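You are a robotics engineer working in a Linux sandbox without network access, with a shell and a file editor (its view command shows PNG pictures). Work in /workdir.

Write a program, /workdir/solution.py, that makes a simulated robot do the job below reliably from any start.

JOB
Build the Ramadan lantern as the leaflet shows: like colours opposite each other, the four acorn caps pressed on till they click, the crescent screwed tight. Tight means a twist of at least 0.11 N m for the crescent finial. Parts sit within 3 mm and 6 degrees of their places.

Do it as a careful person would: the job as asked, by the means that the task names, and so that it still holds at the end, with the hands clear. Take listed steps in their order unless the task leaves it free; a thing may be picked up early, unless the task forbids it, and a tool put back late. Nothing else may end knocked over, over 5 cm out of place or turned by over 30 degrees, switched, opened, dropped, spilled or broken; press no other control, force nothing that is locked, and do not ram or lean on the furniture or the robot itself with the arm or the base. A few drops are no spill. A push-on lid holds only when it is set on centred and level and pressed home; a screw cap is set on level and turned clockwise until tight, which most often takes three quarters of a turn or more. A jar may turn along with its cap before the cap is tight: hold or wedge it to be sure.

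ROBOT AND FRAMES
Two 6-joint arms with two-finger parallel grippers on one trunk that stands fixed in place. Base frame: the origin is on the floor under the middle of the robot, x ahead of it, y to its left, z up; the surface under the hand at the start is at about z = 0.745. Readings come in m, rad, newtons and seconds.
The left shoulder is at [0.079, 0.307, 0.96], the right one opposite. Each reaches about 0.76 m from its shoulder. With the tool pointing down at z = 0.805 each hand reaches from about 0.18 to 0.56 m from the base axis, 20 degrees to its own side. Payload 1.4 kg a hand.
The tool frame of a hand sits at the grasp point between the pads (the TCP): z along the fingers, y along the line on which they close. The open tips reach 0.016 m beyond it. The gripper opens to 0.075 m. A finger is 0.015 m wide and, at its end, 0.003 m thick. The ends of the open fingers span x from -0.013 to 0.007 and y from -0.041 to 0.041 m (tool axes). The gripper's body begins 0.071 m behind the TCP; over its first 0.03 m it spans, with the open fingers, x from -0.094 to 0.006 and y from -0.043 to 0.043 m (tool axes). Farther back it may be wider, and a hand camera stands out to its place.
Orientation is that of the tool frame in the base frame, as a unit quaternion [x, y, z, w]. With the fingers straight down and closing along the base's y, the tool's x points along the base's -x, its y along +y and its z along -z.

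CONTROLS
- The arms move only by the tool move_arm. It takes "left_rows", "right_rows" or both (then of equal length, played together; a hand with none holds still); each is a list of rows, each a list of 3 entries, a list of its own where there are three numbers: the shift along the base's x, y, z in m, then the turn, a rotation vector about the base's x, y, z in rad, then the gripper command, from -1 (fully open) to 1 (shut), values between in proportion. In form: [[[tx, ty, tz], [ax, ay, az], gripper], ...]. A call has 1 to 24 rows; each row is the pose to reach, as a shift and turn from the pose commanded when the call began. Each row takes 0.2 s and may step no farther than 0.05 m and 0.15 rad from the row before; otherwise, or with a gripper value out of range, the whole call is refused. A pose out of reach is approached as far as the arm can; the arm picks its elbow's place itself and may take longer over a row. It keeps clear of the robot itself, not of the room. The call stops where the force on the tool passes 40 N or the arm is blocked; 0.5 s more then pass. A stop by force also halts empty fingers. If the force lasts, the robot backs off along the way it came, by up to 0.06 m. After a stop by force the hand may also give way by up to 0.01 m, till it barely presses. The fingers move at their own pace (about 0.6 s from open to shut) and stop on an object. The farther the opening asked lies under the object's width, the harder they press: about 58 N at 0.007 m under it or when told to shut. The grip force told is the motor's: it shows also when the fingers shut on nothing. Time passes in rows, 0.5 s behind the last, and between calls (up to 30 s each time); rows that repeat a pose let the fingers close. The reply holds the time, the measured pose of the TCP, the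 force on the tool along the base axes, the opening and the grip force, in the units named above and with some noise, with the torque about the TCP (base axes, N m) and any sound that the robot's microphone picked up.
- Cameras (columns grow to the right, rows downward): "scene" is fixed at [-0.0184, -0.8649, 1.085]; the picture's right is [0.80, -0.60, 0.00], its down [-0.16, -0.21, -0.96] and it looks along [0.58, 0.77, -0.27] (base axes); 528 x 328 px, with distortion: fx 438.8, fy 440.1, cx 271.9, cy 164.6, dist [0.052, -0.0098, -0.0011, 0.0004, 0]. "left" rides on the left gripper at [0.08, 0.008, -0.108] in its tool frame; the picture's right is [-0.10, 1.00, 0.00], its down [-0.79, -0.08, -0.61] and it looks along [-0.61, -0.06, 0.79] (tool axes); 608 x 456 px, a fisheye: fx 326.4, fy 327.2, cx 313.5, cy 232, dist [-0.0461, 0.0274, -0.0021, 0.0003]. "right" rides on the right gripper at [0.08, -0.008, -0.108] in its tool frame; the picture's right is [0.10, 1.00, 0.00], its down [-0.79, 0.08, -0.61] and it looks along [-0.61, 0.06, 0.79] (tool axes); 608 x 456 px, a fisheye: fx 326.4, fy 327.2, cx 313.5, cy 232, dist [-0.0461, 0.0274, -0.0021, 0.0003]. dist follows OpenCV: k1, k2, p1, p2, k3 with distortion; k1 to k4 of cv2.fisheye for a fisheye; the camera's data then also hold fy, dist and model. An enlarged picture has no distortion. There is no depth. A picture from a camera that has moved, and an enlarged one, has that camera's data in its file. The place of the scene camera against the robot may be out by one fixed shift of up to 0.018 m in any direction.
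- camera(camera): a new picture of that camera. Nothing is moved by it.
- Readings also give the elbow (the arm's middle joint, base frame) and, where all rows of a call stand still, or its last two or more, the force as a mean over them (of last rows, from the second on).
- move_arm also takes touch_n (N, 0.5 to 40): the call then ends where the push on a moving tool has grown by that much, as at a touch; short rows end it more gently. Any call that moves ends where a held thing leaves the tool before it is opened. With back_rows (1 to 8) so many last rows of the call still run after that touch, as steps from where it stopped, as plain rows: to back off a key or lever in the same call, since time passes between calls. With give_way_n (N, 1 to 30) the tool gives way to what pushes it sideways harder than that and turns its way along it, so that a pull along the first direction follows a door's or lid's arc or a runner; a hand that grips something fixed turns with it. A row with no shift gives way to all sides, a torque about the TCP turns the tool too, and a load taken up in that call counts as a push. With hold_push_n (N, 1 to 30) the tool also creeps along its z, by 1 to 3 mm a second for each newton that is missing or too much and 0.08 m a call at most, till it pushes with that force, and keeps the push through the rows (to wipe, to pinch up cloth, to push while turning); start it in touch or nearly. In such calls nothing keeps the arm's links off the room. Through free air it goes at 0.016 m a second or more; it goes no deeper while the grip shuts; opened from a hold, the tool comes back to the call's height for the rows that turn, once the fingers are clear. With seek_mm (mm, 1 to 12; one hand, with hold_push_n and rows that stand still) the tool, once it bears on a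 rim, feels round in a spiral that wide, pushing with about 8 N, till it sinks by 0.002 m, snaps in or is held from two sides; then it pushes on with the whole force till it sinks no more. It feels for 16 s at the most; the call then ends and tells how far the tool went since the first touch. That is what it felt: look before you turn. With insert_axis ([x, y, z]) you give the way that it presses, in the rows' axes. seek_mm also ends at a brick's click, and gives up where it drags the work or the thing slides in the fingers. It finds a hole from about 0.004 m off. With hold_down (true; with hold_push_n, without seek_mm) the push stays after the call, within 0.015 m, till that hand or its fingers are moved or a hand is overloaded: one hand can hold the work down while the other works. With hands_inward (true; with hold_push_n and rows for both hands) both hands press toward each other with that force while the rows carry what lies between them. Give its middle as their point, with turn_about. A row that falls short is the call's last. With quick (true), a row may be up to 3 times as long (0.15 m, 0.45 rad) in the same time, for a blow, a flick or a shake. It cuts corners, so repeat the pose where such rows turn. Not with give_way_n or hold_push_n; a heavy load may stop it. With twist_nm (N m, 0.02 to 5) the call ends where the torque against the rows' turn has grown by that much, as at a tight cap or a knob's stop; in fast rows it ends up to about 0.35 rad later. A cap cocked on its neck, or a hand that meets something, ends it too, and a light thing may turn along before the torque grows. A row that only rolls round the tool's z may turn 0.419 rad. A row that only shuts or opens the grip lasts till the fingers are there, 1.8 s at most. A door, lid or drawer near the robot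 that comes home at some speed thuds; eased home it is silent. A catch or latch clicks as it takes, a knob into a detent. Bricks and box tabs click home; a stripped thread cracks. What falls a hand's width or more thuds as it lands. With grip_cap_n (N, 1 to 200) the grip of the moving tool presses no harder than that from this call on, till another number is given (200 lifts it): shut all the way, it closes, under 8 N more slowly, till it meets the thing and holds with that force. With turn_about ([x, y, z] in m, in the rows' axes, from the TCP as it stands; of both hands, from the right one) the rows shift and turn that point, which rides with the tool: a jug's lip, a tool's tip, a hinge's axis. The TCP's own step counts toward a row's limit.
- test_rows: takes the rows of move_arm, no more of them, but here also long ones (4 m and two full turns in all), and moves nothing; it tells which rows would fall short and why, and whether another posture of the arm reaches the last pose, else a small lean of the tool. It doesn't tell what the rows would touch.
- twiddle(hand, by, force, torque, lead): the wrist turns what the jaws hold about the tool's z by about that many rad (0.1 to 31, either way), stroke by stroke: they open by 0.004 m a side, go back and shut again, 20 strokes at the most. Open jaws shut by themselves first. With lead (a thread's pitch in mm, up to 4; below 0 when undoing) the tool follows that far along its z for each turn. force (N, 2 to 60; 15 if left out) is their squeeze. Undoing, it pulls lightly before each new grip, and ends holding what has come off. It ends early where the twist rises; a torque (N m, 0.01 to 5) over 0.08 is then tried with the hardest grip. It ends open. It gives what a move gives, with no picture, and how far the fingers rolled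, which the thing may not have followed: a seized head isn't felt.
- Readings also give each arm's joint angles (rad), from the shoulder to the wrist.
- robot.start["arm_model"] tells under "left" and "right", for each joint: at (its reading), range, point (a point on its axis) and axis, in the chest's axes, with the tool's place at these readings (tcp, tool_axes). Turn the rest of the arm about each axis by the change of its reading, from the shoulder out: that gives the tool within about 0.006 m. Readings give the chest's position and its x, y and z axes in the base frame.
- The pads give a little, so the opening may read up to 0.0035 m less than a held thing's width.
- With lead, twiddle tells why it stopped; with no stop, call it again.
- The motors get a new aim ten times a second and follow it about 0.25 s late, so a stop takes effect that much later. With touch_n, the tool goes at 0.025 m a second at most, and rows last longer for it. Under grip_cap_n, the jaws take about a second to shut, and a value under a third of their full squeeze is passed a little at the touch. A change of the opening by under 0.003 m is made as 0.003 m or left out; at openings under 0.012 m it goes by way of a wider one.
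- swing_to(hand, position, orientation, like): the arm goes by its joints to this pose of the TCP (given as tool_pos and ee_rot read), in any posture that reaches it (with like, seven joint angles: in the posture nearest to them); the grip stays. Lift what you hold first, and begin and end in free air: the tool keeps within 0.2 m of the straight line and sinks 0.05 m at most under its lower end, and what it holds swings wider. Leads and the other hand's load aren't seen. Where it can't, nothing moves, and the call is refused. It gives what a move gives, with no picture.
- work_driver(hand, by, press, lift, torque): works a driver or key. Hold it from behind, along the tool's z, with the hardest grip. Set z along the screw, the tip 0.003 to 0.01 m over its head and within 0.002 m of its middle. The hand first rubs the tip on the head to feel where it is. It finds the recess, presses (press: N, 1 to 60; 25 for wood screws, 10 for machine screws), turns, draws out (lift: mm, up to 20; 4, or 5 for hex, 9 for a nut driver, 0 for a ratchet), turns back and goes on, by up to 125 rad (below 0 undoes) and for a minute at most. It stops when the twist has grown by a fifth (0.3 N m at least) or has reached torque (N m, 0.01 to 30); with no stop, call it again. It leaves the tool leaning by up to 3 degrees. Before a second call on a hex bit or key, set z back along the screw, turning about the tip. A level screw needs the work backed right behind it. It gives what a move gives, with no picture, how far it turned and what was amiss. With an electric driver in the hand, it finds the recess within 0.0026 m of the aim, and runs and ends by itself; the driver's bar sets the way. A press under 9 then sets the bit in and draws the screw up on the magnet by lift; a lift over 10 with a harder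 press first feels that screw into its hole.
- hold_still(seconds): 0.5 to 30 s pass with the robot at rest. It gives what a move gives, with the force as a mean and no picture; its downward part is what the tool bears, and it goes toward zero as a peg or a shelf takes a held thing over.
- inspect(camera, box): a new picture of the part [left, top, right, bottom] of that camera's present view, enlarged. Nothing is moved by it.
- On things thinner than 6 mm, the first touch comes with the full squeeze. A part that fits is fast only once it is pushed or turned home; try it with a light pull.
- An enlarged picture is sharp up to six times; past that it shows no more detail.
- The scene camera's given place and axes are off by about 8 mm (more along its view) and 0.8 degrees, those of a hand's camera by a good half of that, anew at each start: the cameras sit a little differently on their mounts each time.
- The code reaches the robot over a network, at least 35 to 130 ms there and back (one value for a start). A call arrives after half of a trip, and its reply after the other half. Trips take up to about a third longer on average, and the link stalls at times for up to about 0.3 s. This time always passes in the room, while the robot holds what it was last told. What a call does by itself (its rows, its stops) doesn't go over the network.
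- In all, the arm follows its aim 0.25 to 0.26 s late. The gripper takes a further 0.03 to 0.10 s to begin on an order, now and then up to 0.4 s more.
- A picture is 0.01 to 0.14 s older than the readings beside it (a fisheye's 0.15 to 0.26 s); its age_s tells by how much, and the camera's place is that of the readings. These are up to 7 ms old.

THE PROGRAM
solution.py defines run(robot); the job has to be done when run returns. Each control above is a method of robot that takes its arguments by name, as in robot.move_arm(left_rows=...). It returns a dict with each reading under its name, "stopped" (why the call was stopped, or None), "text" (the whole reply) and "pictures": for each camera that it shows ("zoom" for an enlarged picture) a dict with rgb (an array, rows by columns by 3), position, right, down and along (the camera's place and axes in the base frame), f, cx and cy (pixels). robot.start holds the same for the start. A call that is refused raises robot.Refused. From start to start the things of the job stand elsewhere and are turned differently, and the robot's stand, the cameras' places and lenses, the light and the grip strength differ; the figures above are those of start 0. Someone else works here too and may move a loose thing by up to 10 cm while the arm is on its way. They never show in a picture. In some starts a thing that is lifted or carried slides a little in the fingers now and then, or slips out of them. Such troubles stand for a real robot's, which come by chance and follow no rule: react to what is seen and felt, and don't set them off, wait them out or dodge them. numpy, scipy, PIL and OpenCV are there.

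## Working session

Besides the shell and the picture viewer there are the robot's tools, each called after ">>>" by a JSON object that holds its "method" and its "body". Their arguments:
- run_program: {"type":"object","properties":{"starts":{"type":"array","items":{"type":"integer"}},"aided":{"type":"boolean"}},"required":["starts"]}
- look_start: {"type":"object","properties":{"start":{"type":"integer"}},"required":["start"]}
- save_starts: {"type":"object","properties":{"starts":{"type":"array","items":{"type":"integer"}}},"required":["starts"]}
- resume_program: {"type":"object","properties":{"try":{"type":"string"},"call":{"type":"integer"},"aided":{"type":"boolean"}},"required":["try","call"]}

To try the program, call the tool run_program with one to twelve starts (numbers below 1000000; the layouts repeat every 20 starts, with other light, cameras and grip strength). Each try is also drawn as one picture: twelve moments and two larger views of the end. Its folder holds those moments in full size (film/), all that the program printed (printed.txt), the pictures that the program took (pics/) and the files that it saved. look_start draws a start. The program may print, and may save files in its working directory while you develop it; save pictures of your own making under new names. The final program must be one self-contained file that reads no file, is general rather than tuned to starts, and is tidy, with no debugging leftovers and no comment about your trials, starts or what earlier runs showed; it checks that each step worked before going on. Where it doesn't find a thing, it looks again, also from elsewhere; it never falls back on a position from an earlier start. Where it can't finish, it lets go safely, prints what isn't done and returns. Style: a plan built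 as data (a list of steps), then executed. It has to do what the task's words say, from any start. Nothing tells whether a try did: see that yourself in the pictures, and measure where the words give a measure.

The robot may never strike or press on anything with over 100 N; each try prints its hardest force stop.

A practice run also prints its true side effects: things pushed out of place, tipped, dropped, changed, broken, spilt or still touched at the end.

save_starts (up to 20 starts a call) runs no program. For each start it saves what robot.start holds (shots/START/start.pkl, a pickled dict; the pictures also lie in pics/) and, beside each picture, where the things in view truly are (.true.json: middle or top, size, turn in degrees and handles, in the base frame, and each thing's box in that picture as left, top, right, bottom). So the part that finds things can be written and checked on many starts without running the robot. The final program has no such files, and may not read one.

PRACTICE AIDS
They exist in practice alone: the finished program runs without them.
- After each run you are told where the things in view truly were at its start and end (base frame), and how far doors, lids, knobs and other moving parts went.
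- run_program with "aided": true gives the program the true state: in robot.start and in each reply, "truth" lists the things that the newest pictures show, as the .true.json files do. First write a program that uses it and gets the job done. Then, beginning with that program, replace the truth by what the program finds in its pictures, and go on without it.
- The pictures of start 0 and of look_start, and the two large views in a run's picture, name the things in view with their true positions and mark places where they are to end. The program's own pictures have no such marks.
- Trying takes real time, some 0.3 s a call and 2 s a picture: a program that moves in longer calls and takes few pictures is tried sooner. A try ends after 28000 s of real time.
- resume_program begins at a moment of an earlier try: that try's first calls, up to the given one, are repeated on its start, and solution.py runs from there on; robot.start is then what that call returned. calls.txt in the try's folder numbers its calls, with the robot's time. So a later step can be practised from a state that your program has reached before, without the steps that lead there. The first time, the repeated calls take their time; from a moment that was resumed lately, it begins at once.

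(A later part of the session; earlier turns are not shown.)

```bash
cd /workdir; cat src/55_survey.py src/57_kinds.py src/60_room.py
```

```text
# ---------------------------------------------------------------------------- finding things

AREA_LOW, AREA_SIZE = np.array([0.12, -0.78]), np.array([0.72, 1.56])
TRAY_FLOOR = 5 * MM


@dataclass
class Table:
    """The table's near and side edges, and its trays as (pose, half sizes)."""
    near: float = 0.2
    right: float = -0.45
    left: float = 0.45
    trays: list = field(default_factory=list)

    def holds(self, points, margin=0.0):
        x, y = points[..., 0], points[..., 1]
        return (x > self.near + margin) & (y > self.right + margin) & (y < self.left - margin)

    def floor(self, points, margin=0.0):
        """The height of what lies under the points."""
        on_tray = np.zeros(points.shape[:-1], bool)
        for pose, half in self.trays:
            on_tray |= (np.abs((points[..., :2] - pose[:2, 3]) @ pose[:2, :2]) < half + margin).all(-1)
        return TABLE_Z + TRAY_FLOOR * on_tray


class Survey:
    """Finds things by their colour and bulk in wide pictures taken from several places."""

    def __init__(self, pictures, table=None):
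        self.pictures, self.table = pictures, Table()
        self.labels = [picture.materials.copy() for picture in pictures]
        for picture, labels in zip(pictures, self.labels):
            self.blank(picture, labels, picture.gripper, picture.tool, 9)
        self.table = table or self.map_table()
        if self.table:
            self.blank_room()

    @staticmethod
    def blank(picture, labels, shape, pose, margin):
        for _, corners in shape.blocks:
            corners = apply(pose, corners[::1 + len(corners) // 50])
            pixels = picture.project(((corners[:, None] + corners) / 2).reshape(-1, 3))
            hull = cv2.convexHull(pixels.round().astype(np.int32))
            cv2.fillConvexPoly(labels, hull, UNSEEN)
            cv2.polylines(labels, [hull], True, UNSEEN, 2 * margin + 1)

    def blank_room(self):
        corners = np.c_[rectangle(self.table.near, 1.2, self.table.right, self.table.left), np.full(4, TABLE_Z)]
        border = np.vstack([np.linspace(a, b, 40) for a, b in zip(corners, np.roll(corners, -1, 0))])
        for picture, labels in zip(self.pictures, self.labels):
            top = cv2.fillPoly(np.zeros_like(labels), [picture.project(border).round().astype(np.int32)], 1)
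            labels[top == 0] = UNSEEN

    def explain(self, shape, pose):
        """Leaves a thing that is known out of what follows."""
        for picture, labels in zip(self.pictures, self.labels):
            self.blank(picture, labels, shape, pose, 2)

    def votes(self, height, cell, colours, contrary):
        """For each cell of a grid at that height over the floor: how many views show the colours, and how many the contrary."""
        coarse = np.round(AREA_SIZE / cell / 4).astype(int)
        places = AREA_LOW + (np.moveaxis(np.indices(coarse), 0, -1) + 0.5) * 4 * cell
        points = np.dstack([places, self.table.floor(places) + height])
        size = tuple(4 * coarse[::-1])
        code = np.zeros((UNSEEN + 1, 2), np.float32)
        code[colours, 0] = code[contrary, 1] = 1
        total = 0
        for picture, labels in zip(self.pictures, self.labels):
            pixels = cv2.resize(picture.project(points).astype(np.float32), size)
            nearness = (0.7 - np.linalg.norm(points - picture.camera[:3, 3], axis=2)) / 0.25
            weight = cv2.resize(nearness.clip(0, 1).astype(np.float32), size)
            total = total + cv2.remap(code[labels], pixels, None, cv2.INTER_LINEAR) * weight[..., None]
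        return total[..., 0], total[..., 1]

    def map_table(self):
        """The table with its trays; None if too little of it is in view."""
        cell = 3 * MM
        wood, grey = self.votes(2 * MM, cell, [WOOD], [GREY])
        regions, count = ndimage.label(ndimage.binary_opening(wood > grey + 0.05, iterations=2))
        sizes = np.bincount(regions.ravel(), minlength=2)[1:] * cell ** 2
        if sizes.max() < 0.08:
            return None
        top = cv2.fillConvexPoly(np.zeros(wood.shape, np.uint8),
                                 cv2.convexHull(np.argwhere(regions == sizes.argmax() + 1)[:, ::-1].astype(np.int32)), 1)
        near = int(np.percentile(top[:, top.any(0)].argmax(0), 50))
        band = top[near + 15:near + 120]
        right, left = np.median(band.argmax(1)), band.shape[1] - np.median(band[:, ::-1].argmax(1))
        table = Table(AREA_LOW[0] + near * cell, AREA_LOW[1] + right * cell, AREA_LOW[1] + left * cell)
        regions, count = ndimage.label(ndimage.binary_opening((grey > wood) & ndimage.binary_erosion(top, iterations=6), iterations=3))
        for index in range(1, count + 1):
            cells = np.argwhere(regions == index).astype(np.float32)
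            centre, size, angle = cv2.minAreaRect(cells)
            if len(cells) * cell ** 2 > 0.03 and len(cells) > 0.6 * size[0] * size[1]:
                pose = shift(*(AREA_LOW + (np.array(centre) + 0.5) * cell), TABLE_Z) @ turn(Z, angle * DEG)
                table.trays.append((pose, np.array(size) * cell / 2))
        return table

    def find(self, kind, count, least=0.22):
        """The likeliest places of a kind of thing, best first, as (score, pose). Its first resting pose is the usual one."""
        found = []
        for rest in kind.rests if count > 0 else ():
            heights, inside, outside = stencil(kind.shape, rest)
            reach = np.linalg.norm(inside[:, :2], axis=1).max()
            cell = 2 * MM if reach < 0.05 else 3 * MM if reach < 0.1 else 6 * MM
            votes = [self.votes(height, cell, [kind.colour], [WOOD, GREY]) for height in heights]
            pad = int(np.linalg.norm(outside[:, :2], axis=1).max() / cell + reach / cell) + 2
            filled = np.pad([(yes - no) / (yes + no + 0.7) for yes, no in votes], ((0, 0), (pad, pad), (pad, pad)))
            hollow = np.linalg.norm(inside[:, :2], axis=1).min()
            near = ndimage.maximum_filter(filled[np.bincount(inside[:, 2].astype(int)).argmax()], 2 * int(hollow / cell) + 1)
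            cells = np.argwhere(near[pad:-pad, pad:-pad] > 0.1)
            cells = cells[self.table.holds(AREA_LOW + cells * cell)] + pad
            if not len(cells):
                continue
            period = kind.period if rest[2, 2] > 0.99 else 2 * np.pi
            yaws = np.arange(0, period, min(1.5 * cell / reach, 0.2)) if period else [0.0]
            flat, centres = filled.ravel(), np.ravel_multi_index((0, *cells.T), filled.shape)
            points = np.vstack([inside, outside])
            signs = np.r_[np.full(len(inside), 1 / len(inside)), np.full(len(outside), -0.4 / len(outside))]
            scores = np.zeros((len(yaws), len(cells)))
            for row, yaw in enumerate(yaws):
                steps = np.rint(points[:, :2] @ turn(Z, yaw)[:2, :2].T / cell).astype(int)
                offsets = (points[:, 2].astype(int) * filled.shape[1] + steps[:, 0]) * filled.shape[2] + steps[:, 1]
                scores[row] = flat[centres[:, None] + offsets] @ signs
            best = scores.max(0)
            for index in np.argsort(-best)[:400]:
                place = AREA_LOW + (cells[index] - pad + 0.5) * cell
                pose = shift(*place, self.table.floor(place)) @ turn(Z, yaws[scores[:, index].argmax()]) @ rest
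                found.append((best[index] - 0.15 * (rest is not kind.rests[0]), pose))
        chosen = []
        for score, pose in sorted(found, key=lambda entry: -entry[0]):
            if score > least and len(chosen) < count and all(
                    np.linalg.norm(kind.middle(pose) - kind.middle(other)) > kind.spacing for _, other in chosen):
                chosen.append((score, pose))
        return chosen


def stencil(shape, rest):
    """Some levels through a resting shape, with points (x, y, level's number) on its surface and points beside it."""
    random = np.random.default_rng(0)
    skin = apply(rest, random.permutation(shape.skin))
    heights = np.unique((np.percentile(skin[:, 2], [7, 25, 45, 65, 88]) / (3 * MM)).round().clip(0.5)) * 3 * MM
    gaps = np.abs(skin[:, 2:] - heights)
    inside = np.c_[skin[:, :2], gaps.argmin(1)][gaps.min(1) < 3 * MM][:120]
    margin = 3 * MM + 0.01 * np.ptp(skin, axis=0).max()
    beside = random.uniform(skin[:, :2].min(0) - 4 * margin, skin[:, :2].max(0) + 4 * margin, (8000, 2))
    levels = random.integers(len(heights), size=len(beside))
    local = apply(inverse(rest), np.c_[beside, heights[levels]])
    distance = shape.distance(local)
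    over = shape.hides(local, apply(inverse(rest), np.array([0, 0, -10.0])))
    return heights, inside, np.c_[beside, levels][(distance > margin) & (distance < 3 * margin) & ~over][:80]
# ---------------------------------------------------------------------------- the parts

@dataclass(eq=False)
class Grip:
    """The tool's pose in a part's frame, with the part's width there and how far out on the pads it lies."""
    pose: np.ndarray
    width: float
    pad: float
    cost: float = 0.0

    @property
    def opening(self):
        return min(FULL_GAP, max(self.width + 13 * MM, 18 * MM))

    @cached_property
    def fingers(self):
        return fingers_shape(self.opening)


def grips(contact, width, pad, tilts, best=0, across=0, cost=0.0):
    """Grips on one point of a part, from several tilts; the fingers close along its y, turned by `across`."""
    return [Grip(shift(*np.array(contact) * MM) @ tool_frame(across * DEG, tilt * DEG) @ shift(z=-pad * MM),
                 width * MM, pad * MM, cost + abs(tilt - best) / 100) for tilt in tilts]


@dataclass(eq=False)
class Kind:
    """A kind of thing. It looks the same after a turn by period about its z (0: after any turn)."""
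    name: str
    colour: int
    shape: Shape
    period: float
    count: int
    spacing: float
    rests: list
    grips: list = field(default_factory=list)
    reversible: bool = False

    @cached_property
    def centre(self):
        return (self.shape.corners.min(0) + self.shape.corners.max(0)) / 2

    def middle(self, pose):
        return apply(pose, self.centre)

    def alike(self, pose):
        """The poses in which the thing fills the same room. Among those of a round one are the level ones."""
        if not self.period:
            pose = pose @ turn(Z, np.arctan2(pose[2, 1], pose[2, 0]))
        poses = pose @ turn(Z, np.arange(0, 2 * np.pi - 0.01, self.period or 15 * DEG))
        if self.reversible:
            poses = np.concatenate([poses, poses @ shift(*2 * self.centre) @ turn(X, np.pi)])
        return poses


def resting(shape, orientation):
    """The pose in which a shape, turned so, lies on the plane z = 0 around the origin."""
    corners = apply(orientation, shape.corners)
    low, high = corners.min(0), corners.max(0)
    return shift(-(low[0] + high[0]) / 2, -(low[1] + high[1]) / 2, -low[2]) @ orientation


def part(name, colour, shape, period, count, spacing, orientations, all_grips, reversible=False):
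    rests = [resting(shape, each) for each in orientations]
    return Kind(name, colour, shape, period * DEG, count, spacing * MM, rests, all_grips, reversible)


UPRIGHT, LYING = np.eye(4), turn(X, 90 * DEG)
LEAFLET = Kind("leaflet", PALE, leaflet_shape(), 2 * np.pi, 1, 0.2, [UPRIGHT])
BASE = Kind("base", BRASS, base_shape(), np.pi / 2, 1, 0.1, [UPRIGHT],
            [grip for across in range(0, 360, 45) for grip in grips((ROD_OFFSET, ROD_OFFSET, 75), 4.8, 2, (0, 15, 30), across=across)])
HOLDER = part("candle holder", BRASS, holder_shape(), 0, 1, 30, [UPRIGHT],
              grips((0, 0, 13), 40, 11, range(-30, 46, 5)))
CANDLE = part("candle", PALE, candle_shape(), 0, 1, 25, [UPRIGHT, LYING],
              grips((0, 0, 37), 30, 8, range(-30, 71, 10)))
PILLAR = part("pillar", BRASS, pillar_shape(), 90, 4, 16, [UPRIGHT, LYING],
              grips((0, 0, 82), 15.6, 4, range(-20, 51, 10)) + grips((0, 0, 82), 15.6, 12, (65, 75, 85)), reversible=True)
PANE_GRIPS = grips((0, 0, 76), 3, 5, range(-30, 41, 10))
RED_PANE = part("red pane", RED, pane_shape(), 180, 2, 40, [UPRIGHT, LYING], PANE_GRIPS, reversible=True)
GREEN_PANE = part("green pane", GREEN, RED_PANE.shape, 180, 2, 40, [UPRIGHT, LYING], PANE_GRIPS, reversible=True)
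TOP = part("top plate", BRASS, top_shape(), 90, 1, 80, [UPRIGHT],
           grips((0, 0, 11.5), 55.8, 10.5, range(-20, 41, 10)))
CAP = part("acorn cap", BRASS, cap_shape(), 0, 4, 13, [LYING, UPRIGHT],
           grips((0, 0, 9), 14.9, 12, range(60, 131, 5), best=70) + grips((0, 0, 9), 14.9, 12, range(-130, -49, 10), best=-55, cost=0.5)
           + grips((0, 0, 9), 14.9, 10, (0, 15, 30)))
DOME = part("dome", BRASS, dome_shape(), 90, 1, 40, [UPRIGHT],
            grips((0, 0, 10), 58, 10, range(-20, 41, 10)))
CRESCENT = part("crescent", BRASS, crescent_shape(), 180, 1, 25, [turn(X, 100 * DEG)],
                grips((0, 0, 6), 16.9, 12, range(80, 141, 5), best=90, across=90)
                + grips((0, 0, 6), 16.9, 12, range(-130, -59, 5), best=-65, across=90, cost=0.3))
LARGEST_FIRST = (TOP, DOME, RED_PANE, GREEN_PANE, PILLAR, HOLDER, CANDLE, CRESCENT, CAP)
# ---------------------------------------------------------------------------- keeping clear

FAR = 30 * MM
WRIST_RADIUS = 48 * MM
ARM_STAND = Shape().slab(ring(70, 12), -70, 50).slab(rectangle(-60, 85, -300, 300), -220, -65)


class Obstacles:
    """What a moving hand has to keep clear of: the table top, the room beside the table, and the given bodies."""

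    def __init__(self, table, bodies):
        self.table = table
        self.clouds = [apply(pose, shape.skin) for shape, pose in bodies]
        self.lows = np.array([cloud.min(0) for cloud in self.clouds]).reshape(-1, 3)
        self.highs = np.array([cloud.max(0) for cloud in self.clouds]).reshape(-1, 3)

    def within(self, low, high):
        near = np.flatnonzero(((self.highs > low) & (self.lows < high)).all(1))
        points = np.vstack([np.zeros((0, 3))] + [self.clouds[index] for index in near])
        return points[((points > low) & (points < high)).all(1)]

    def headroom(self, body, tool):
        corners = apply(tool, body.corners)
        return (corners[:, 2] - self.table.floor(corners)).min()

    def clearance(self, body, tool):
        """The least distance, up to FAR, of a body in the tool's frame from all but the table top."""
        corners = apply(tool, body.corners)
        least = min(FAR, self.table.left + 0.015 - corners[:, 1].max(), corners[:, 1].min() - self.table.right + 0.015)
        points = apply(inverse(tool), self.within(corners.min(0) - FAR, corners.max(0) + FAR))
        for planes, ends in body.blocks if len(points) else ():
            near = points[((points > ends.min(0) - least) & (points < ends.max(0) + least)).all(1)]
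            if len(near):
                least = min(least, (near @ planes[:, :3].T + planes[:, 3]).max(1).min())
        return least

    def arm_clearance(self, arm, joints):
        """The same for the wrist and the forearm."""
        elbow, pitch, wrist = (arm.model.stand @ np.array(joint_frames(joints + arm.model.errors[0])[2:5]))[:, :3, 3]
        centres = np.array([wrist, pitch, 0.7 * pitch + 0.3 * elbow])
        least = min(FAR + WRIST_RADIUS, self.table.left + 0.015 - centres[:, 1].max(), centres[:, 1].min() - self.table.right + 0.015)
        points = self.within(centres.min(0) - FAR - WRIST_RADIUS, centres.max(0) + FAR + WRIST_RADIUS)
        if len(points):
            least = min(least, np.linalg.norm(points[:, None] - centres, axis=2).min())
        return least - WRIST_RADIUS

    def room(self, arm, body, joints):
        """The least distance of the whole hand and forearm from anything."""
        tool = arm.model.stand @ joint_frames(joints + arm.model.errors[0])[-1]
        return min(self.clearance(body, tool), self.headroom(body, tool), self.arm_clearance(arm, joints))


def rise(arm, joints, height):
    """Postures that lift the tool by that height, drawing it back where the arm would not reach."""
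    tool = arm.model.tool(joints)
    inward = unit(arm.shoulder[:2, 3] - tool[:2, 3])
    heights = np.arange(0.02, height + 0.001, 0.02)
    backs = np.arange(0, 0.2, 0.01)[:, None]
    postures = arm.model.joints(shift(backs * inward[0], backs * inward[1], heights) @ tool) if len(heights) else np.zeros((1, 0, 6))
    first = (postures[..., 2] > min(0.65, joints[2])).argmax(0)
    return np.vstack([joints, postures[first, np.arange(len(heights))].clip(JOINT_LOW + 0.02, JOINT_HIGH - 0.02)])


def find_way(arm, body, goal, obstacles):
    """Postures that lead to the goal posture, over whatever is in between; None if there is no way."""
    start = arm.command + arm.bias
    ups, downs = rise(arm, start, 0.22), rise(arm, goal, 0.22)
    ends = [obstacles.room(arm, body, joints) for joints in (start, goal)]
    for up, down in sorted(itertools.product((0, 2, 4, 6, 8, 11), repeat=2), key=sum):
        way = np.vstack([ups[:up + 1], downs[down::-1]])
        if np.isnan(way).any():
            continue
        lengths = np.r_[0, np.cumsum(np.linalg.norm(np.diff(way, axis=0) * [0.45, 0.45, 0.35, 0.25, 0.2, 0.12], axis=1))]
        marks = np.linspace(0, lengths[-1], int(lengths[-1] / 0.015) + 2)
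        samples = np.stack([np.interp(marks, lengths, way[:, j]) for j in range(6)], 1)
        needed = np.minimum(np.minimum(ends[0] + 0.1 * marks, ends[1] + 0.1 * marks[::-1]) - 4 * MM, 24 * MM)
        order = np.argsort(np.abs(marks - marks.mean()))
        if all(obstacles.room(arm, body, samples[i]) > needed[i] for i in order):
            return way[1:]
    return None


@dataclass(eq=False)
class Hold:
    """One way to have a part in the hand at a place."""
    cost: float
    arm: Arm
    grip: Grip
    pose: np.ndarray

    @property
    def tool(self):
        return self.pose @ self.grip.pose


def lifts(height):
    """Moves that raise a pose by up to that height."""
    return shift(z=np.linspace(0, height, int(height / 0.022) + 2))


def best_hold(arm, grip, poses, moves, obstacles):
    """The easiest hold on a part in any of these poses that allows all the moves; None if there is none."""
    tools = moves[:, None] @ poses @ grip.pose
    postures = solve_joints(inverse(arm.model.stand) @ tools) - arm.model.errors[0]
    rooms = joint_room(postures).min(0)
    costs = 0.05 / rooms.clip(0.01) + 0.2 * postures[0, :, 4] ** 2 + 3 * np.abs(tools[0, :, 2, 1])
    best = None
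    for index in sorted(np.flatnonzero((rooms > 0.06) & (tools[0, :, 2, 2] < 0.3)), key=costs.__getitem__):
        if best and costs[index] + 0.3 > best.cost:
            break
        fingers = palm = FAR
        for tool, joints in zip(tools[:, index], postures[:, index]):
            fingers = min(fingers, obstacles.headroom(grip.fingers, tool) * 3 + 2 * MM)
            palm = min(palm, obstacles.headroom(PALM, tool))
            if fingers > 0.7 * MM and palm > 4 * MM:
                fingers = min(fingers, obstacles.clearance(grip.fingers, tool))
                palm = min(palm, obstacles.clearance(PALM, tool), obstacles.arm_clearance(arm, joints))
            if fingers < 0.7 * MM or palm < 4 * MM:
                break
        else:
            cost = costs[index] + 1.5 * MM / fingers + 7 * MM / palm
            if not best or cost < best.cost:
                best = Hold(cost, arm, grip, poses[index])
    return best


def best_pair(takes, gives):
    """The cheapest two holds with the same arm and grip, as (cost, take, give)."""
    pairs = [(take.cost + give.cost + take.grip.cost, take, give) for take in takes for give in gives
             if take.arm is give.arm and take.grip is give.grip]
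    return min(pairs, key=lambda pair: pair[0], default=(np.inf, None, None))
```

```bash
cd /workdir; cat src/70_bench.py src/80_hands.py
```

```text
# ---------------------------------------------------------------------------- the workplace

SURVEY_VIEWS = ((0.27, 0.34, 0, 0, 0), (0.40, 0.35, 0, 10, 0), (0.46, 0.33, 70, 0, -15),
                (0.45, 0.16, 20, 15, 0), (0.36, 0.02, 45, 12, 0), (0.30, 0.16, -35, 5, 0))
SURVEY_HEIGHT = 1.0
PARKING = (0.23, 0.34, 0, 0, 0)
NARROW_GAP = 16 * MM
OPEN_HAND = gripper_shape(FULL_GAP)
KEEP_OUT = Shape().slab(ring(330, 12), 0, 135)
GOOD_FIT = 0.45
ARM_DRIFT = spread(1.2, 1.5, 0.4, 0.5) ** 2


class Lost(Trouble):
    """A thing is not where it was thought to be."""


@dataclass(eq=False)
class Thing:
    kind: Kind
    pose: np.ndarray

    @property
    def middle(self):
        return self.kind.middle(self.pose)


def high_pose(arm, x, out, inward, tilt, lean):
    """A pose high over the table, mirrored for the arm: out is toward its own side, inward the heading away from it."""
    return shift(x, -arm.side * out, SURVEY_HEIGHT) @ tool_frame(arm.side * inward * DEG, tilt * DEG, arm.side * lean * DEG)


def levelled(pose, height):
    return shift(*pose[:2, 3], height) @ turn(Z, yaw_of(pose))


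def about(point, rotation):
    """The move(s) that rotate about a point."""
    return shift(*point) @ rotation @ shift(*-point)


def surroundings(shape, pose, margin):
    """Points that span a placed shape with a margin around it."""
    corners = shape.corners[::1 + len(shape.corners) // 400]
    return (apply(pose, corners)[:, None] + margin * np.vstack([np.eye(3), -np.eye(3)])).reshape(-1, 3)


class Bench:
    """The robot's arms and what they know of the table."""

    def __init__(self, robot):
        self.arms = [Arm(robot, "right"), Arm(robot, "left")]
        self.table = Table()
        self.lantern = None      # the pose of the base
        self.built = []          # the parts in the lantern, with poses in its frame
        self.loose = []
        self.fixtures = []
        self.held = None         # the part in the hand, with its pose in the tool's frame
        self.active = None       # the arm that is not parked
        self.random = np.random.default_rng(0)

    # what is where

    def assembly(self):
        """The lantern as far as it is built, as a kind of thing."""
        shape = Shape().add(BASE.shape)
        for thing in self.built:
            shape.add(thing.kind.shape, thing.pose)
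        return replace(BASE, shape=shape)

    def bodies(self, without=()):
        """The shapes and poses of all things on the table."""
        bodies = [(thing.kind.shape, thing.pose) for thing in self.loose if thing not in without]
        if self.lantern is not None and BASE not in without:
            bodies += [(BASE.shape, self.lantern)]
            bodies += [(thing.kind.shape, self.lantern @ thing.pose) for thing in self.built if thing not in without]
        return bodies

    def obstacles(self, arm, without=()):
        other = self.arms[arm is self.arms[0]]
        robot = [(OPEN_HAND, high_pose(other, *PARKING))]
        robot += [(ARM_STAND, shift(*each.model.stand[:3, 3])) for each in self.arms]
        return Obstacles(self.table, self.bodies(without) + self.fixtures + robot)

    def hand(self, arm):
        """The shape of the hand with what it holds."""
        if self.held and arm is self.active:
            return gripper_shape(arm.width).add(self.held.kind.shape, self.held.pose)
        return gripper_shape(max(arm.gap, arm.width))

    # getting about

    def go(self, arm, pose, gap=None):
        """Takes the tool to a pose through free air; the other arm gets out of the way first."""
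        if self.active not in (None, arm):
            self.park(self.active)
        self.active = arm
        if gap is not None:
            arm.gap = gap
        goal = arm.model.joints(pose)
        way = find_way(arm, self.hand(arm), goal, self.obstacles(arm)) if joint_room(goal) > 0 else None
        if way is None:
            raise Trouble(f"there is no free way for the {arm.name} hand")
        arm.travel(way)
        if not arm.command_known:
            arm.take_command()

    def park(self, arm):
        self.go(arm, high_pose(arm, *PARKING))
        self.active = None

    def viewpoints(self, arm, target, distances, tilts, count, margin=25 * MM):
        """Postures, picked at random, from which the arm can look at the target."""
        draw = lambda low, high: self.random.uniform(low, high, 3000)
        poses = arm.viewpoint(target, draw(*distances), arm.bearing(target) + draw(-110, 110) * DEG,
                              draw(*tilts) * DEG, draw(-30, 30) * DEG, draw(10, 22) * DEG)
        obstacles, hand = self.obstacles(arm), self.hand(arm)
        postures = arm.model.joints(poses[arm.model.room(poses) > 0.1])
        free = (joints for joints in postures if abs(joints[4]) < 1.0 and obstacles.room(arm, hand, joints) > margin)
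        return np.array(list(itertools.islice(free, count))).reshape(-1, 6)

    # looking round

    def overview(self, arm, scatter=0.0):
        """Wide pictures of the arm's half of the table."""
        pictures = []
        for view in SURVEY_VIEWS:
            pose = high_pose(arm, *view + scatter * self.random.uniform(-1, 1, 5) * (0.025, 0.025, 25, 8, 8))
            if arm.model.room(pose) > 0.02 and self.obstacles(arm).clearance(OPEN_HAND, pose) > 15 * MM:
                self.go(arm, pose, NARROW_GAP)
                pictures.append(arm.look())
        return pictures

    def map_table(self, pictures):
        """Finds the table, its trays, the leaflet and all parts."""
        survey = Survey(pictures)
        if survey.table is None:
            raise Trouble("the table is not in view")
        self.table = survey.table
        self.fixtures = [(tray_shape(*half / MM), pose) for pose, half in self.table.trays]
        self.fixtures += [(LEAFLET.shape, pose) for _, pose in survey.find(LEAFLET, 1)]
        self.take_stock(survey)
        self.fixtures += [(RACK, thing.pose) for thing in self.loose if thing.kind.shape is RED_PANE.shape]

    def take_stock(self, survey):
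        """Finds the lantern and the parts that are not in it yet."""
        for shape, pose in self.fixtures:
            if shape is LEAFLET.shape:
                survey.explain(LEAFLET_PROP, pose)
        assembly = self.assembly()
        found = survey.find(assembly, 1)
        if not found:
            raise Lost("the base is not in view")
        pose = levelled(found[0][1], TABLE_Z)
        if self.lantern is None:
            self.lantern = pose
        change = difference(pose, self.lantern)
        change[5] = wrapped(change[5], BASE.period)
        if np.linalg.norm(change[:2]) > 12 * MM or abs(change[5]) > 10 * DEG:
            self.lantern = nudged(self.lantern, change)
        survey.explain(assembly.shape, self.lantern)
        self.loose = []
        for kind in LARGEST_FIRST:
            for _, pose in survey.find(kind, kind.count - sum(thing.kind is kind for thing in self.built)):
                survey.explain(kind.shape, pose)
                self.loose.append(Thing(kind, pose))

    def look_round(self):
        """Finds all things anew, from other places than before."""
        arms = sorted(self.arms, key=lambda arm: arm is not self.active)
        self.take_stock(Survey([picture for arm in arms for picture in self.overview(arm, 1.0)], self.table))

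    def calibrate(self, arm):
        """Looks at the base from many sides, until the arm's errors are known."""
        arm.gap = FULL_GAP
        calibration = Calibration(arm, self.lantern)
        self.fixtures.append((KEEP_OUT, self.lantern))
        postures = self.viewpoints(arm, self.lantern[:3, 3] + [0, 0, 0.03], (0.22, 0.34), (-25, 55), 120)
        agreeing = 0
        for _ in range(min(18, len(postures))):
            doubts = calibration.doubts(postures)
            best = np.argmax(np.linalg.slogdet(doubts)[1] - np.abs(postures - arm.joints).max(1))
            self.go(arm, arm.model.tool(postures[best]))
            postures = np.delete(postures, best, 0)
            picture = arm.look(surroundings(BASE.shape, self.lantern, 15 * MM))
            fit = fit_shape(picture, BASE.shape, self.lantern, np.linalg.cholesky(doubts[best] + 4 * VIEW_NOISE))
            if fit.quality > 0.55:
                agreeing = calibration.add(picture, fit)
            if agreeing >= 10:
                break
        self.fixtures.pop()
        if agreeing < 8:
            raise Trouble(f"the {arm.name} arm's views of the base do not agree")

    def get_bearings(self):
        for arm in self.arms:
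            arm.take_command()
        self.park(self.arms[1])
        pictures = {arm: self.overview(arm) for arm in self.arms}
        self.map_table(sum(pictures.values(), []))
        for arm in self.arms[::-1]:
            self.calibrate(arm)
            for picture in pictures[arm]:
                picture.place(arm.model)
        self.map_table(sum(pictures.values(), []))

    # looking closely

    def examine(self, arm, kind, pose, others):
        """Goes where the thing shows well and fits it there; the pose need only be rough."""
        middle, size = kind.middle(pose), np.ptp(kind.shape.corners, axis=0).max()
        if self.active not in (None, arm):
            self.park(self.active)
        postures = self.viewpoints(arm, middle, (0.18 + 0.4 * size, 0.21 + 0.6 * size), (-15, 35), 12)
        if not len(postures):
            raise Trouble(f"there is no place to look at the {kind.name} from")
        shown = np.array([len(Picture(arm.lens, arm.model, joints, 0.0, arm.gap).edges(kind.shape, pose, others)[0])
                          for joints in postures])
        self.go(arm, arm.model.tool(postures[np.argmax(shown / (shown.max() + 1) - 0.1 * np.abs(postures - arm.joints).max(1))]))
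        picture = arm.look(surroundings(kind.shape, pose, 14 * MM))
        upright = pose[2, 2] > 0.9
        span = kind.period if upright else 2 * np.pi
        yaws = wrapped(np.arange(0, max(span, 0.01), 30 * DEG), span or 1)
        fits = []
        for guess in about(middle, turn(Z, yaws)) @ pose:
            root = spread_about(shift(*middle), guess, (5, 5, 2.5), (1.5, 1.5, 12) if upright else (7, 7, 12))
            fits.append(fit_shape(picture, kind.shape, guess, root, others, kind.colour, 4 if len(yaws) < 4 else 1))
        fit = max(fits, key=Fit.merit)
        if fit.quality < GOOD_FIT:
            raise Lost(f"the {kind.name} is not where it was")
        return fit

    def sight_lantern(self, arm, focus=None):
        """The lantern's pose as the arm's camera sees it now; focus is the world points to enlarge."""
        shape = self.assembly().shape
        picture = arm.look(surroundings(shape, self.lantern, 3 * MM) if focus is None else focus)
        others = self.bodies(without=[BASE])
        if self.held:
            others.append((self.held.kind.shape, picture.tool @ self.held.pose))
        fit = fit_shape(picture, shape, self.lantern, spread(2.5, 1.5, 0.3, 1.5), others, tries=2)
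        if fit.quality < GOOD_FIT:
            raise Lost("the lantern is not where it was")
        self.lantern = levelled(fit.pose, TABLE_Z)
        return fit.pose, picture
# ---------------------------------------------------------------------------- handling parts

PICK_HEIGHT = 44 * MM
HOVER = 4 * MM


class Handler(Bench):
    """Picks parts up, carries them and sets them down."""

    def __init__(self, robot):
        super().__init__(robot)
        self.grip = None         # how the held part was taken
        self.way_out = None      # while the hand is down among things: the height at which it is free again

    # choosing holds

    def holds(self, kind, poses, moves, without=(), among=None):
        """The best hold for each arm and grip on a part in one of these poses."""
        found = []
        for arm in self.arms:
            obstacles = self.obstacles(arm, without)
            found += [best_hold(arm, grip, poses, moves, obstacles) for grip in kind.grips
                      if among is None or any(hold.arm is arm and hold.grip is grip for hold in among)]
        return [hold for hold in found if hold]

    def takes(self, thing, among=None):
        return self.holds(thing.kind, thing.kind.alike(thing.pose), lifts(PICK_HEIGHT), among=among)

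    def free_spots(self, arm, thing):
        """Flat places with much room around them and within easy reach, best first."""
        places = np.mgrid[0.2:0.6:0.01, -0.55:0.55:0.01].reshape(2, -1).T
        radius = np.ptp(thing.kind.shape.corners, axis=0).max() / 2
        places = places[self.table.holds(places, radius + 0.04)]
        places = np.c_[places, self.table.floor(places)]
        flat = np.vstack([apply(pose, shape.skin) for shape, pose in self.fixtures])
        tall = np.vstack([apply(pose, shape.skin) for shape, pose in self.bodies(without=[thing])])
        edge, room = (cKDTree(points[:, :2]).query(places[:, :2])[0] - radius for points in (flat, tall))
        reach = np.linalg.norm(places[:, :2] - arm.model.stand[:2, 3], axis=1)
        merit = np.minimum(room, 0.09) + 0.3 * np.minimum(edge, 0.05) - 0.4 * np.abs(reach - 0.33)
        spots = []
        for index in sorted(np.flatnonzero((edge > 0.012) & (room > 0.02)), key=lambda index: -merit[index]):
            if len(spots) < 3 and all(np.linalg.norm(places[index] - spot) > 0.06 for spot in spots):
                spots.append(places[index])
        return spots

    def plan_detour(self, thing, takes, gives):
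        """The best way to set a thing down so that it can be taken for its goal, as (cost, take, put)."""
        kind, best = thing.kind, (np.inf, None, None)
        for spot in self.free_spots(min(takes, key=lambda hold: hold.cost).arm, thing):
            for rest in kind.rests:
                span = max(kind.period, 0.01) if rest[2, 2] > 0.99 else 2 * np.pi
                for yaw in np.arange(0, span, 30 * DEG):
                    poses = kind.alike(shift(*spot) @ turn(Z, yaw) @ rest)
                    onward = best_pair(self.holds(kind, poses, lifts(PICK_HEIGHT), [thing], gives), gives)[0]
                    if onward < best[0]:
                        cost, take, put = best_pair(takes, self.holds(kind, poses, lifts(PICK_HEIGHT), [thing], takes))
                        best = min(best, (cost + onward, take, put), key=lambda plan: plan[0])
            if best[1]:
                break
        return best

    # the hand's work

    def pick(self, thing, fit, take):
        """Takes a thing up. The fit is from a first look; a second one is taken from just above it."""
        arm, kind = take.arm, thing.kind
        self.go(arm, shift(z=PICK_HEIGHT) @ take.tool, take.grip.opening)
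        picture = arm.look(surroundings(kind.shape, thing.pose, 6 * MM))
        root = np.linalg.cholesky(4 * fit.covariance + ARM_DRIFT)
        fit = fit_shape(picture, kind.shape, thing.pose, root, self.bodies(without=[thing]), kind.colour)
        if fit.quality < GOOD_FIT:
            raise Lost(f"the {kind.name} has moved")
        tool = fit.pose @ inverse(thing.pose) @ take.tool
        thing.pose = fit.pose
        self.reach_down(arm, tool, 16 * MM)
        self.shut(arm, take.grip, kind)
        self.loose.remove(thing)
        self.held, self.grip = Thing(kind, inverse(take.grip.pose)), take.grip
        self.withdraw(arm)
        self.check_hold(arm)

    def reach_down(self, arm, tool, height):
        """Brings the open fingers straight down to a pose, having settled at that height over it."""
        self.way_out = arm.aim[2, 3]
        arm.settle(shift(z=height) @ tool)
        arm.glide(tool, 4 * MM)
        if np.linalg.norm(difference(arm.tool, tool)[:3]) > 3.5 * MM:
            raise Lost("something is in the fingers' way")

    def shut(self, arm, grip, kind):
        arm.set_gap(0, 2)
        if not -3.5 * MM < arm.width - grip.width < 2.5 * MM:
            raise Lost(f"the fingers missed the {kind.name}")

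    def withdraw(self, arm):
        """Lifts the hand straight out from among the things."""
        if self.way_out is not None:
            arm.glide(shift(z=self.way_out - arm.aim[2, 3]) @ arm.aim, 7 * MM, 1)
        self.way_out = None

    def check_hold(self, arm):
        """Sees how the part sits in the fingers."""
        kind = self.held.kind
        if arm.width > self.grip.width - 3.5 * MM:
            picture = arm.look(surroundings(kind.shape, arm.tool @ self.held.pose, 8 * MM))
            guess, pads = picture.tool @ self.held.pose, picture.tool @ shift(z=self.grip.pad)
            fits = [fit_shape(picture, kind.shape, guess, spread_about(pads, guess, *sizes), (), kind.colour)
                    for sizes in (((1.2, 0.5, 1.2), (0.6, 2, 0.6)), ((5, 0.7, 5), (1.5, 10, 1.5)))]
            fit = fits[fits[1].quality > fits[0].quality + 0.06]
            if fit.quality > GOOD_FIT:
                self.held.pose = inverse(picture.tool) @ fit.pose
                return
        raise Lost(f"the {kind.name} is not in the fingers as it should be")

    def bring(self, arm, poses, moves, height):
        """Carries the held part to that height over the easiest of its goal poses, and returns this pose."""
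        grip = replace(self.grip, pose=inverse(self.held.pose))
        hold = best_hold(arm, grip, poses, moves, self.obstacles(arm))
        if hold is None:
            raise Trouble(f"the {self.held.kind.name} cannot be set down as it is held")
        self.go(arm, shift(z=height) @ hold.tool)
        self.way_out = arm.aim[2, 3]
        self.check_hold(arm)
        return hold.pose

    def feel_down(self, arm, tool, depth, beyond):
        """Lowers the tool to a depth along a goal pose's vertical, circling where the part does not go in."""
        goal = shift(z=depth - beyond) @ tool
        arm.glide(goal, 2.5 * MM, 3)
        for radius in (1.5, 3, 4.5, None):
            if arm.tool[2, 3] - tool[2, 3] < depth + 1.5 * MM:
                return
            if radius:
                angles = np.arange(1, 17) * np.pi / 4
                sizes = radius * MM * np.minimum(1, np.minimum(np.arange(1, 17), np.arange(16)[::-1]) / 3)
                arm.shake_through(shift(sizes * np.cos(angles), sizes * np.sin(angles)) @ goal, 3)
        raise Trouble(f"the {self.held.kind.name} does not go in")

    def release(self, arm):
        """Lets the held part go where it is, and lifts the hand off."""
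        width = 2 * np.abs(apply(self.held.pose, self.held.kind.shape.corners)[:, 1]).max()
        arm.glide(arm.tool, rest=3)
        arm.set_gap(max(width + 10 * MM, self.grip.opening) if width < 0.05 else self.grip.opening)
        self.held = None
        arm.bias = np.zeros(6)
        self.withdraw(arm)

    def put_down(self, arm, pose):
        """Sets the held part on the table, and returns it as a loose thing."""
        kind = self.held.kind
        pose = self.bring(arm, kind.alike(pose), lifts(PICK_HEIGHT), PICK_HEIGHT)
        tool = pose @ inverse(self.held.pose)
        arm.settle(shift(z=8 * MM) @ tool)
        arm.glide(shift(z=-3 * MM) @ tool, 2 * MM, 3)
        self.loose.append(Thing(kind, arm.tool @ self.held.pose))
        self.release(arm)
        return self.loose[-1]

    def fetch(self, kind, poses, moves):
        """Gets a part of that kind into a hand, held so that it can be brought to one of these poses."""
        things = [thing for thing in self.loose if thing.kind is kind]
        if not things:
            raise Lost(f"no {kind.name} is in view")
        gives = self.holds(kind, poses, moves)
        if not gives:
            raise Trouble(f"the place of the {kind.name} is out of reach")
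        thing = min(things, key=lambda thing: best_pair(self.takes(thing, gives), gives)[0])
        for _ in range(3):
            arm = min(self.arms, key=lambda arm: np.linalg.norm(thing.middle[:2] - arm.model.stand[:2, 3]))
            fit = self.examine(arm, kind, thing.pose, self.bodies(without=[thing]))
            thing.pose = fit.pose
            takes = self.takes(thing)
            if not takes:
                raise Trouble(f"the {kind.name} cannot be got at")
            cost, take, put = best_pair(takes, gives)
            detour = self.plan_detour(thing, takes, gives) if cost > 4 else (np.inf,)
            if cost < detour[0] + 0.5:
                return self.pick(thing, fit, take)
            if detour[0] == np.inf:
                break
            _, take, put = detour
            self.pick(thing, fit, take)
            thing = self.put_down(take.arm, put.pose)
        raise Trouble(f"the {kind.name} cannot be turned the right way")
```

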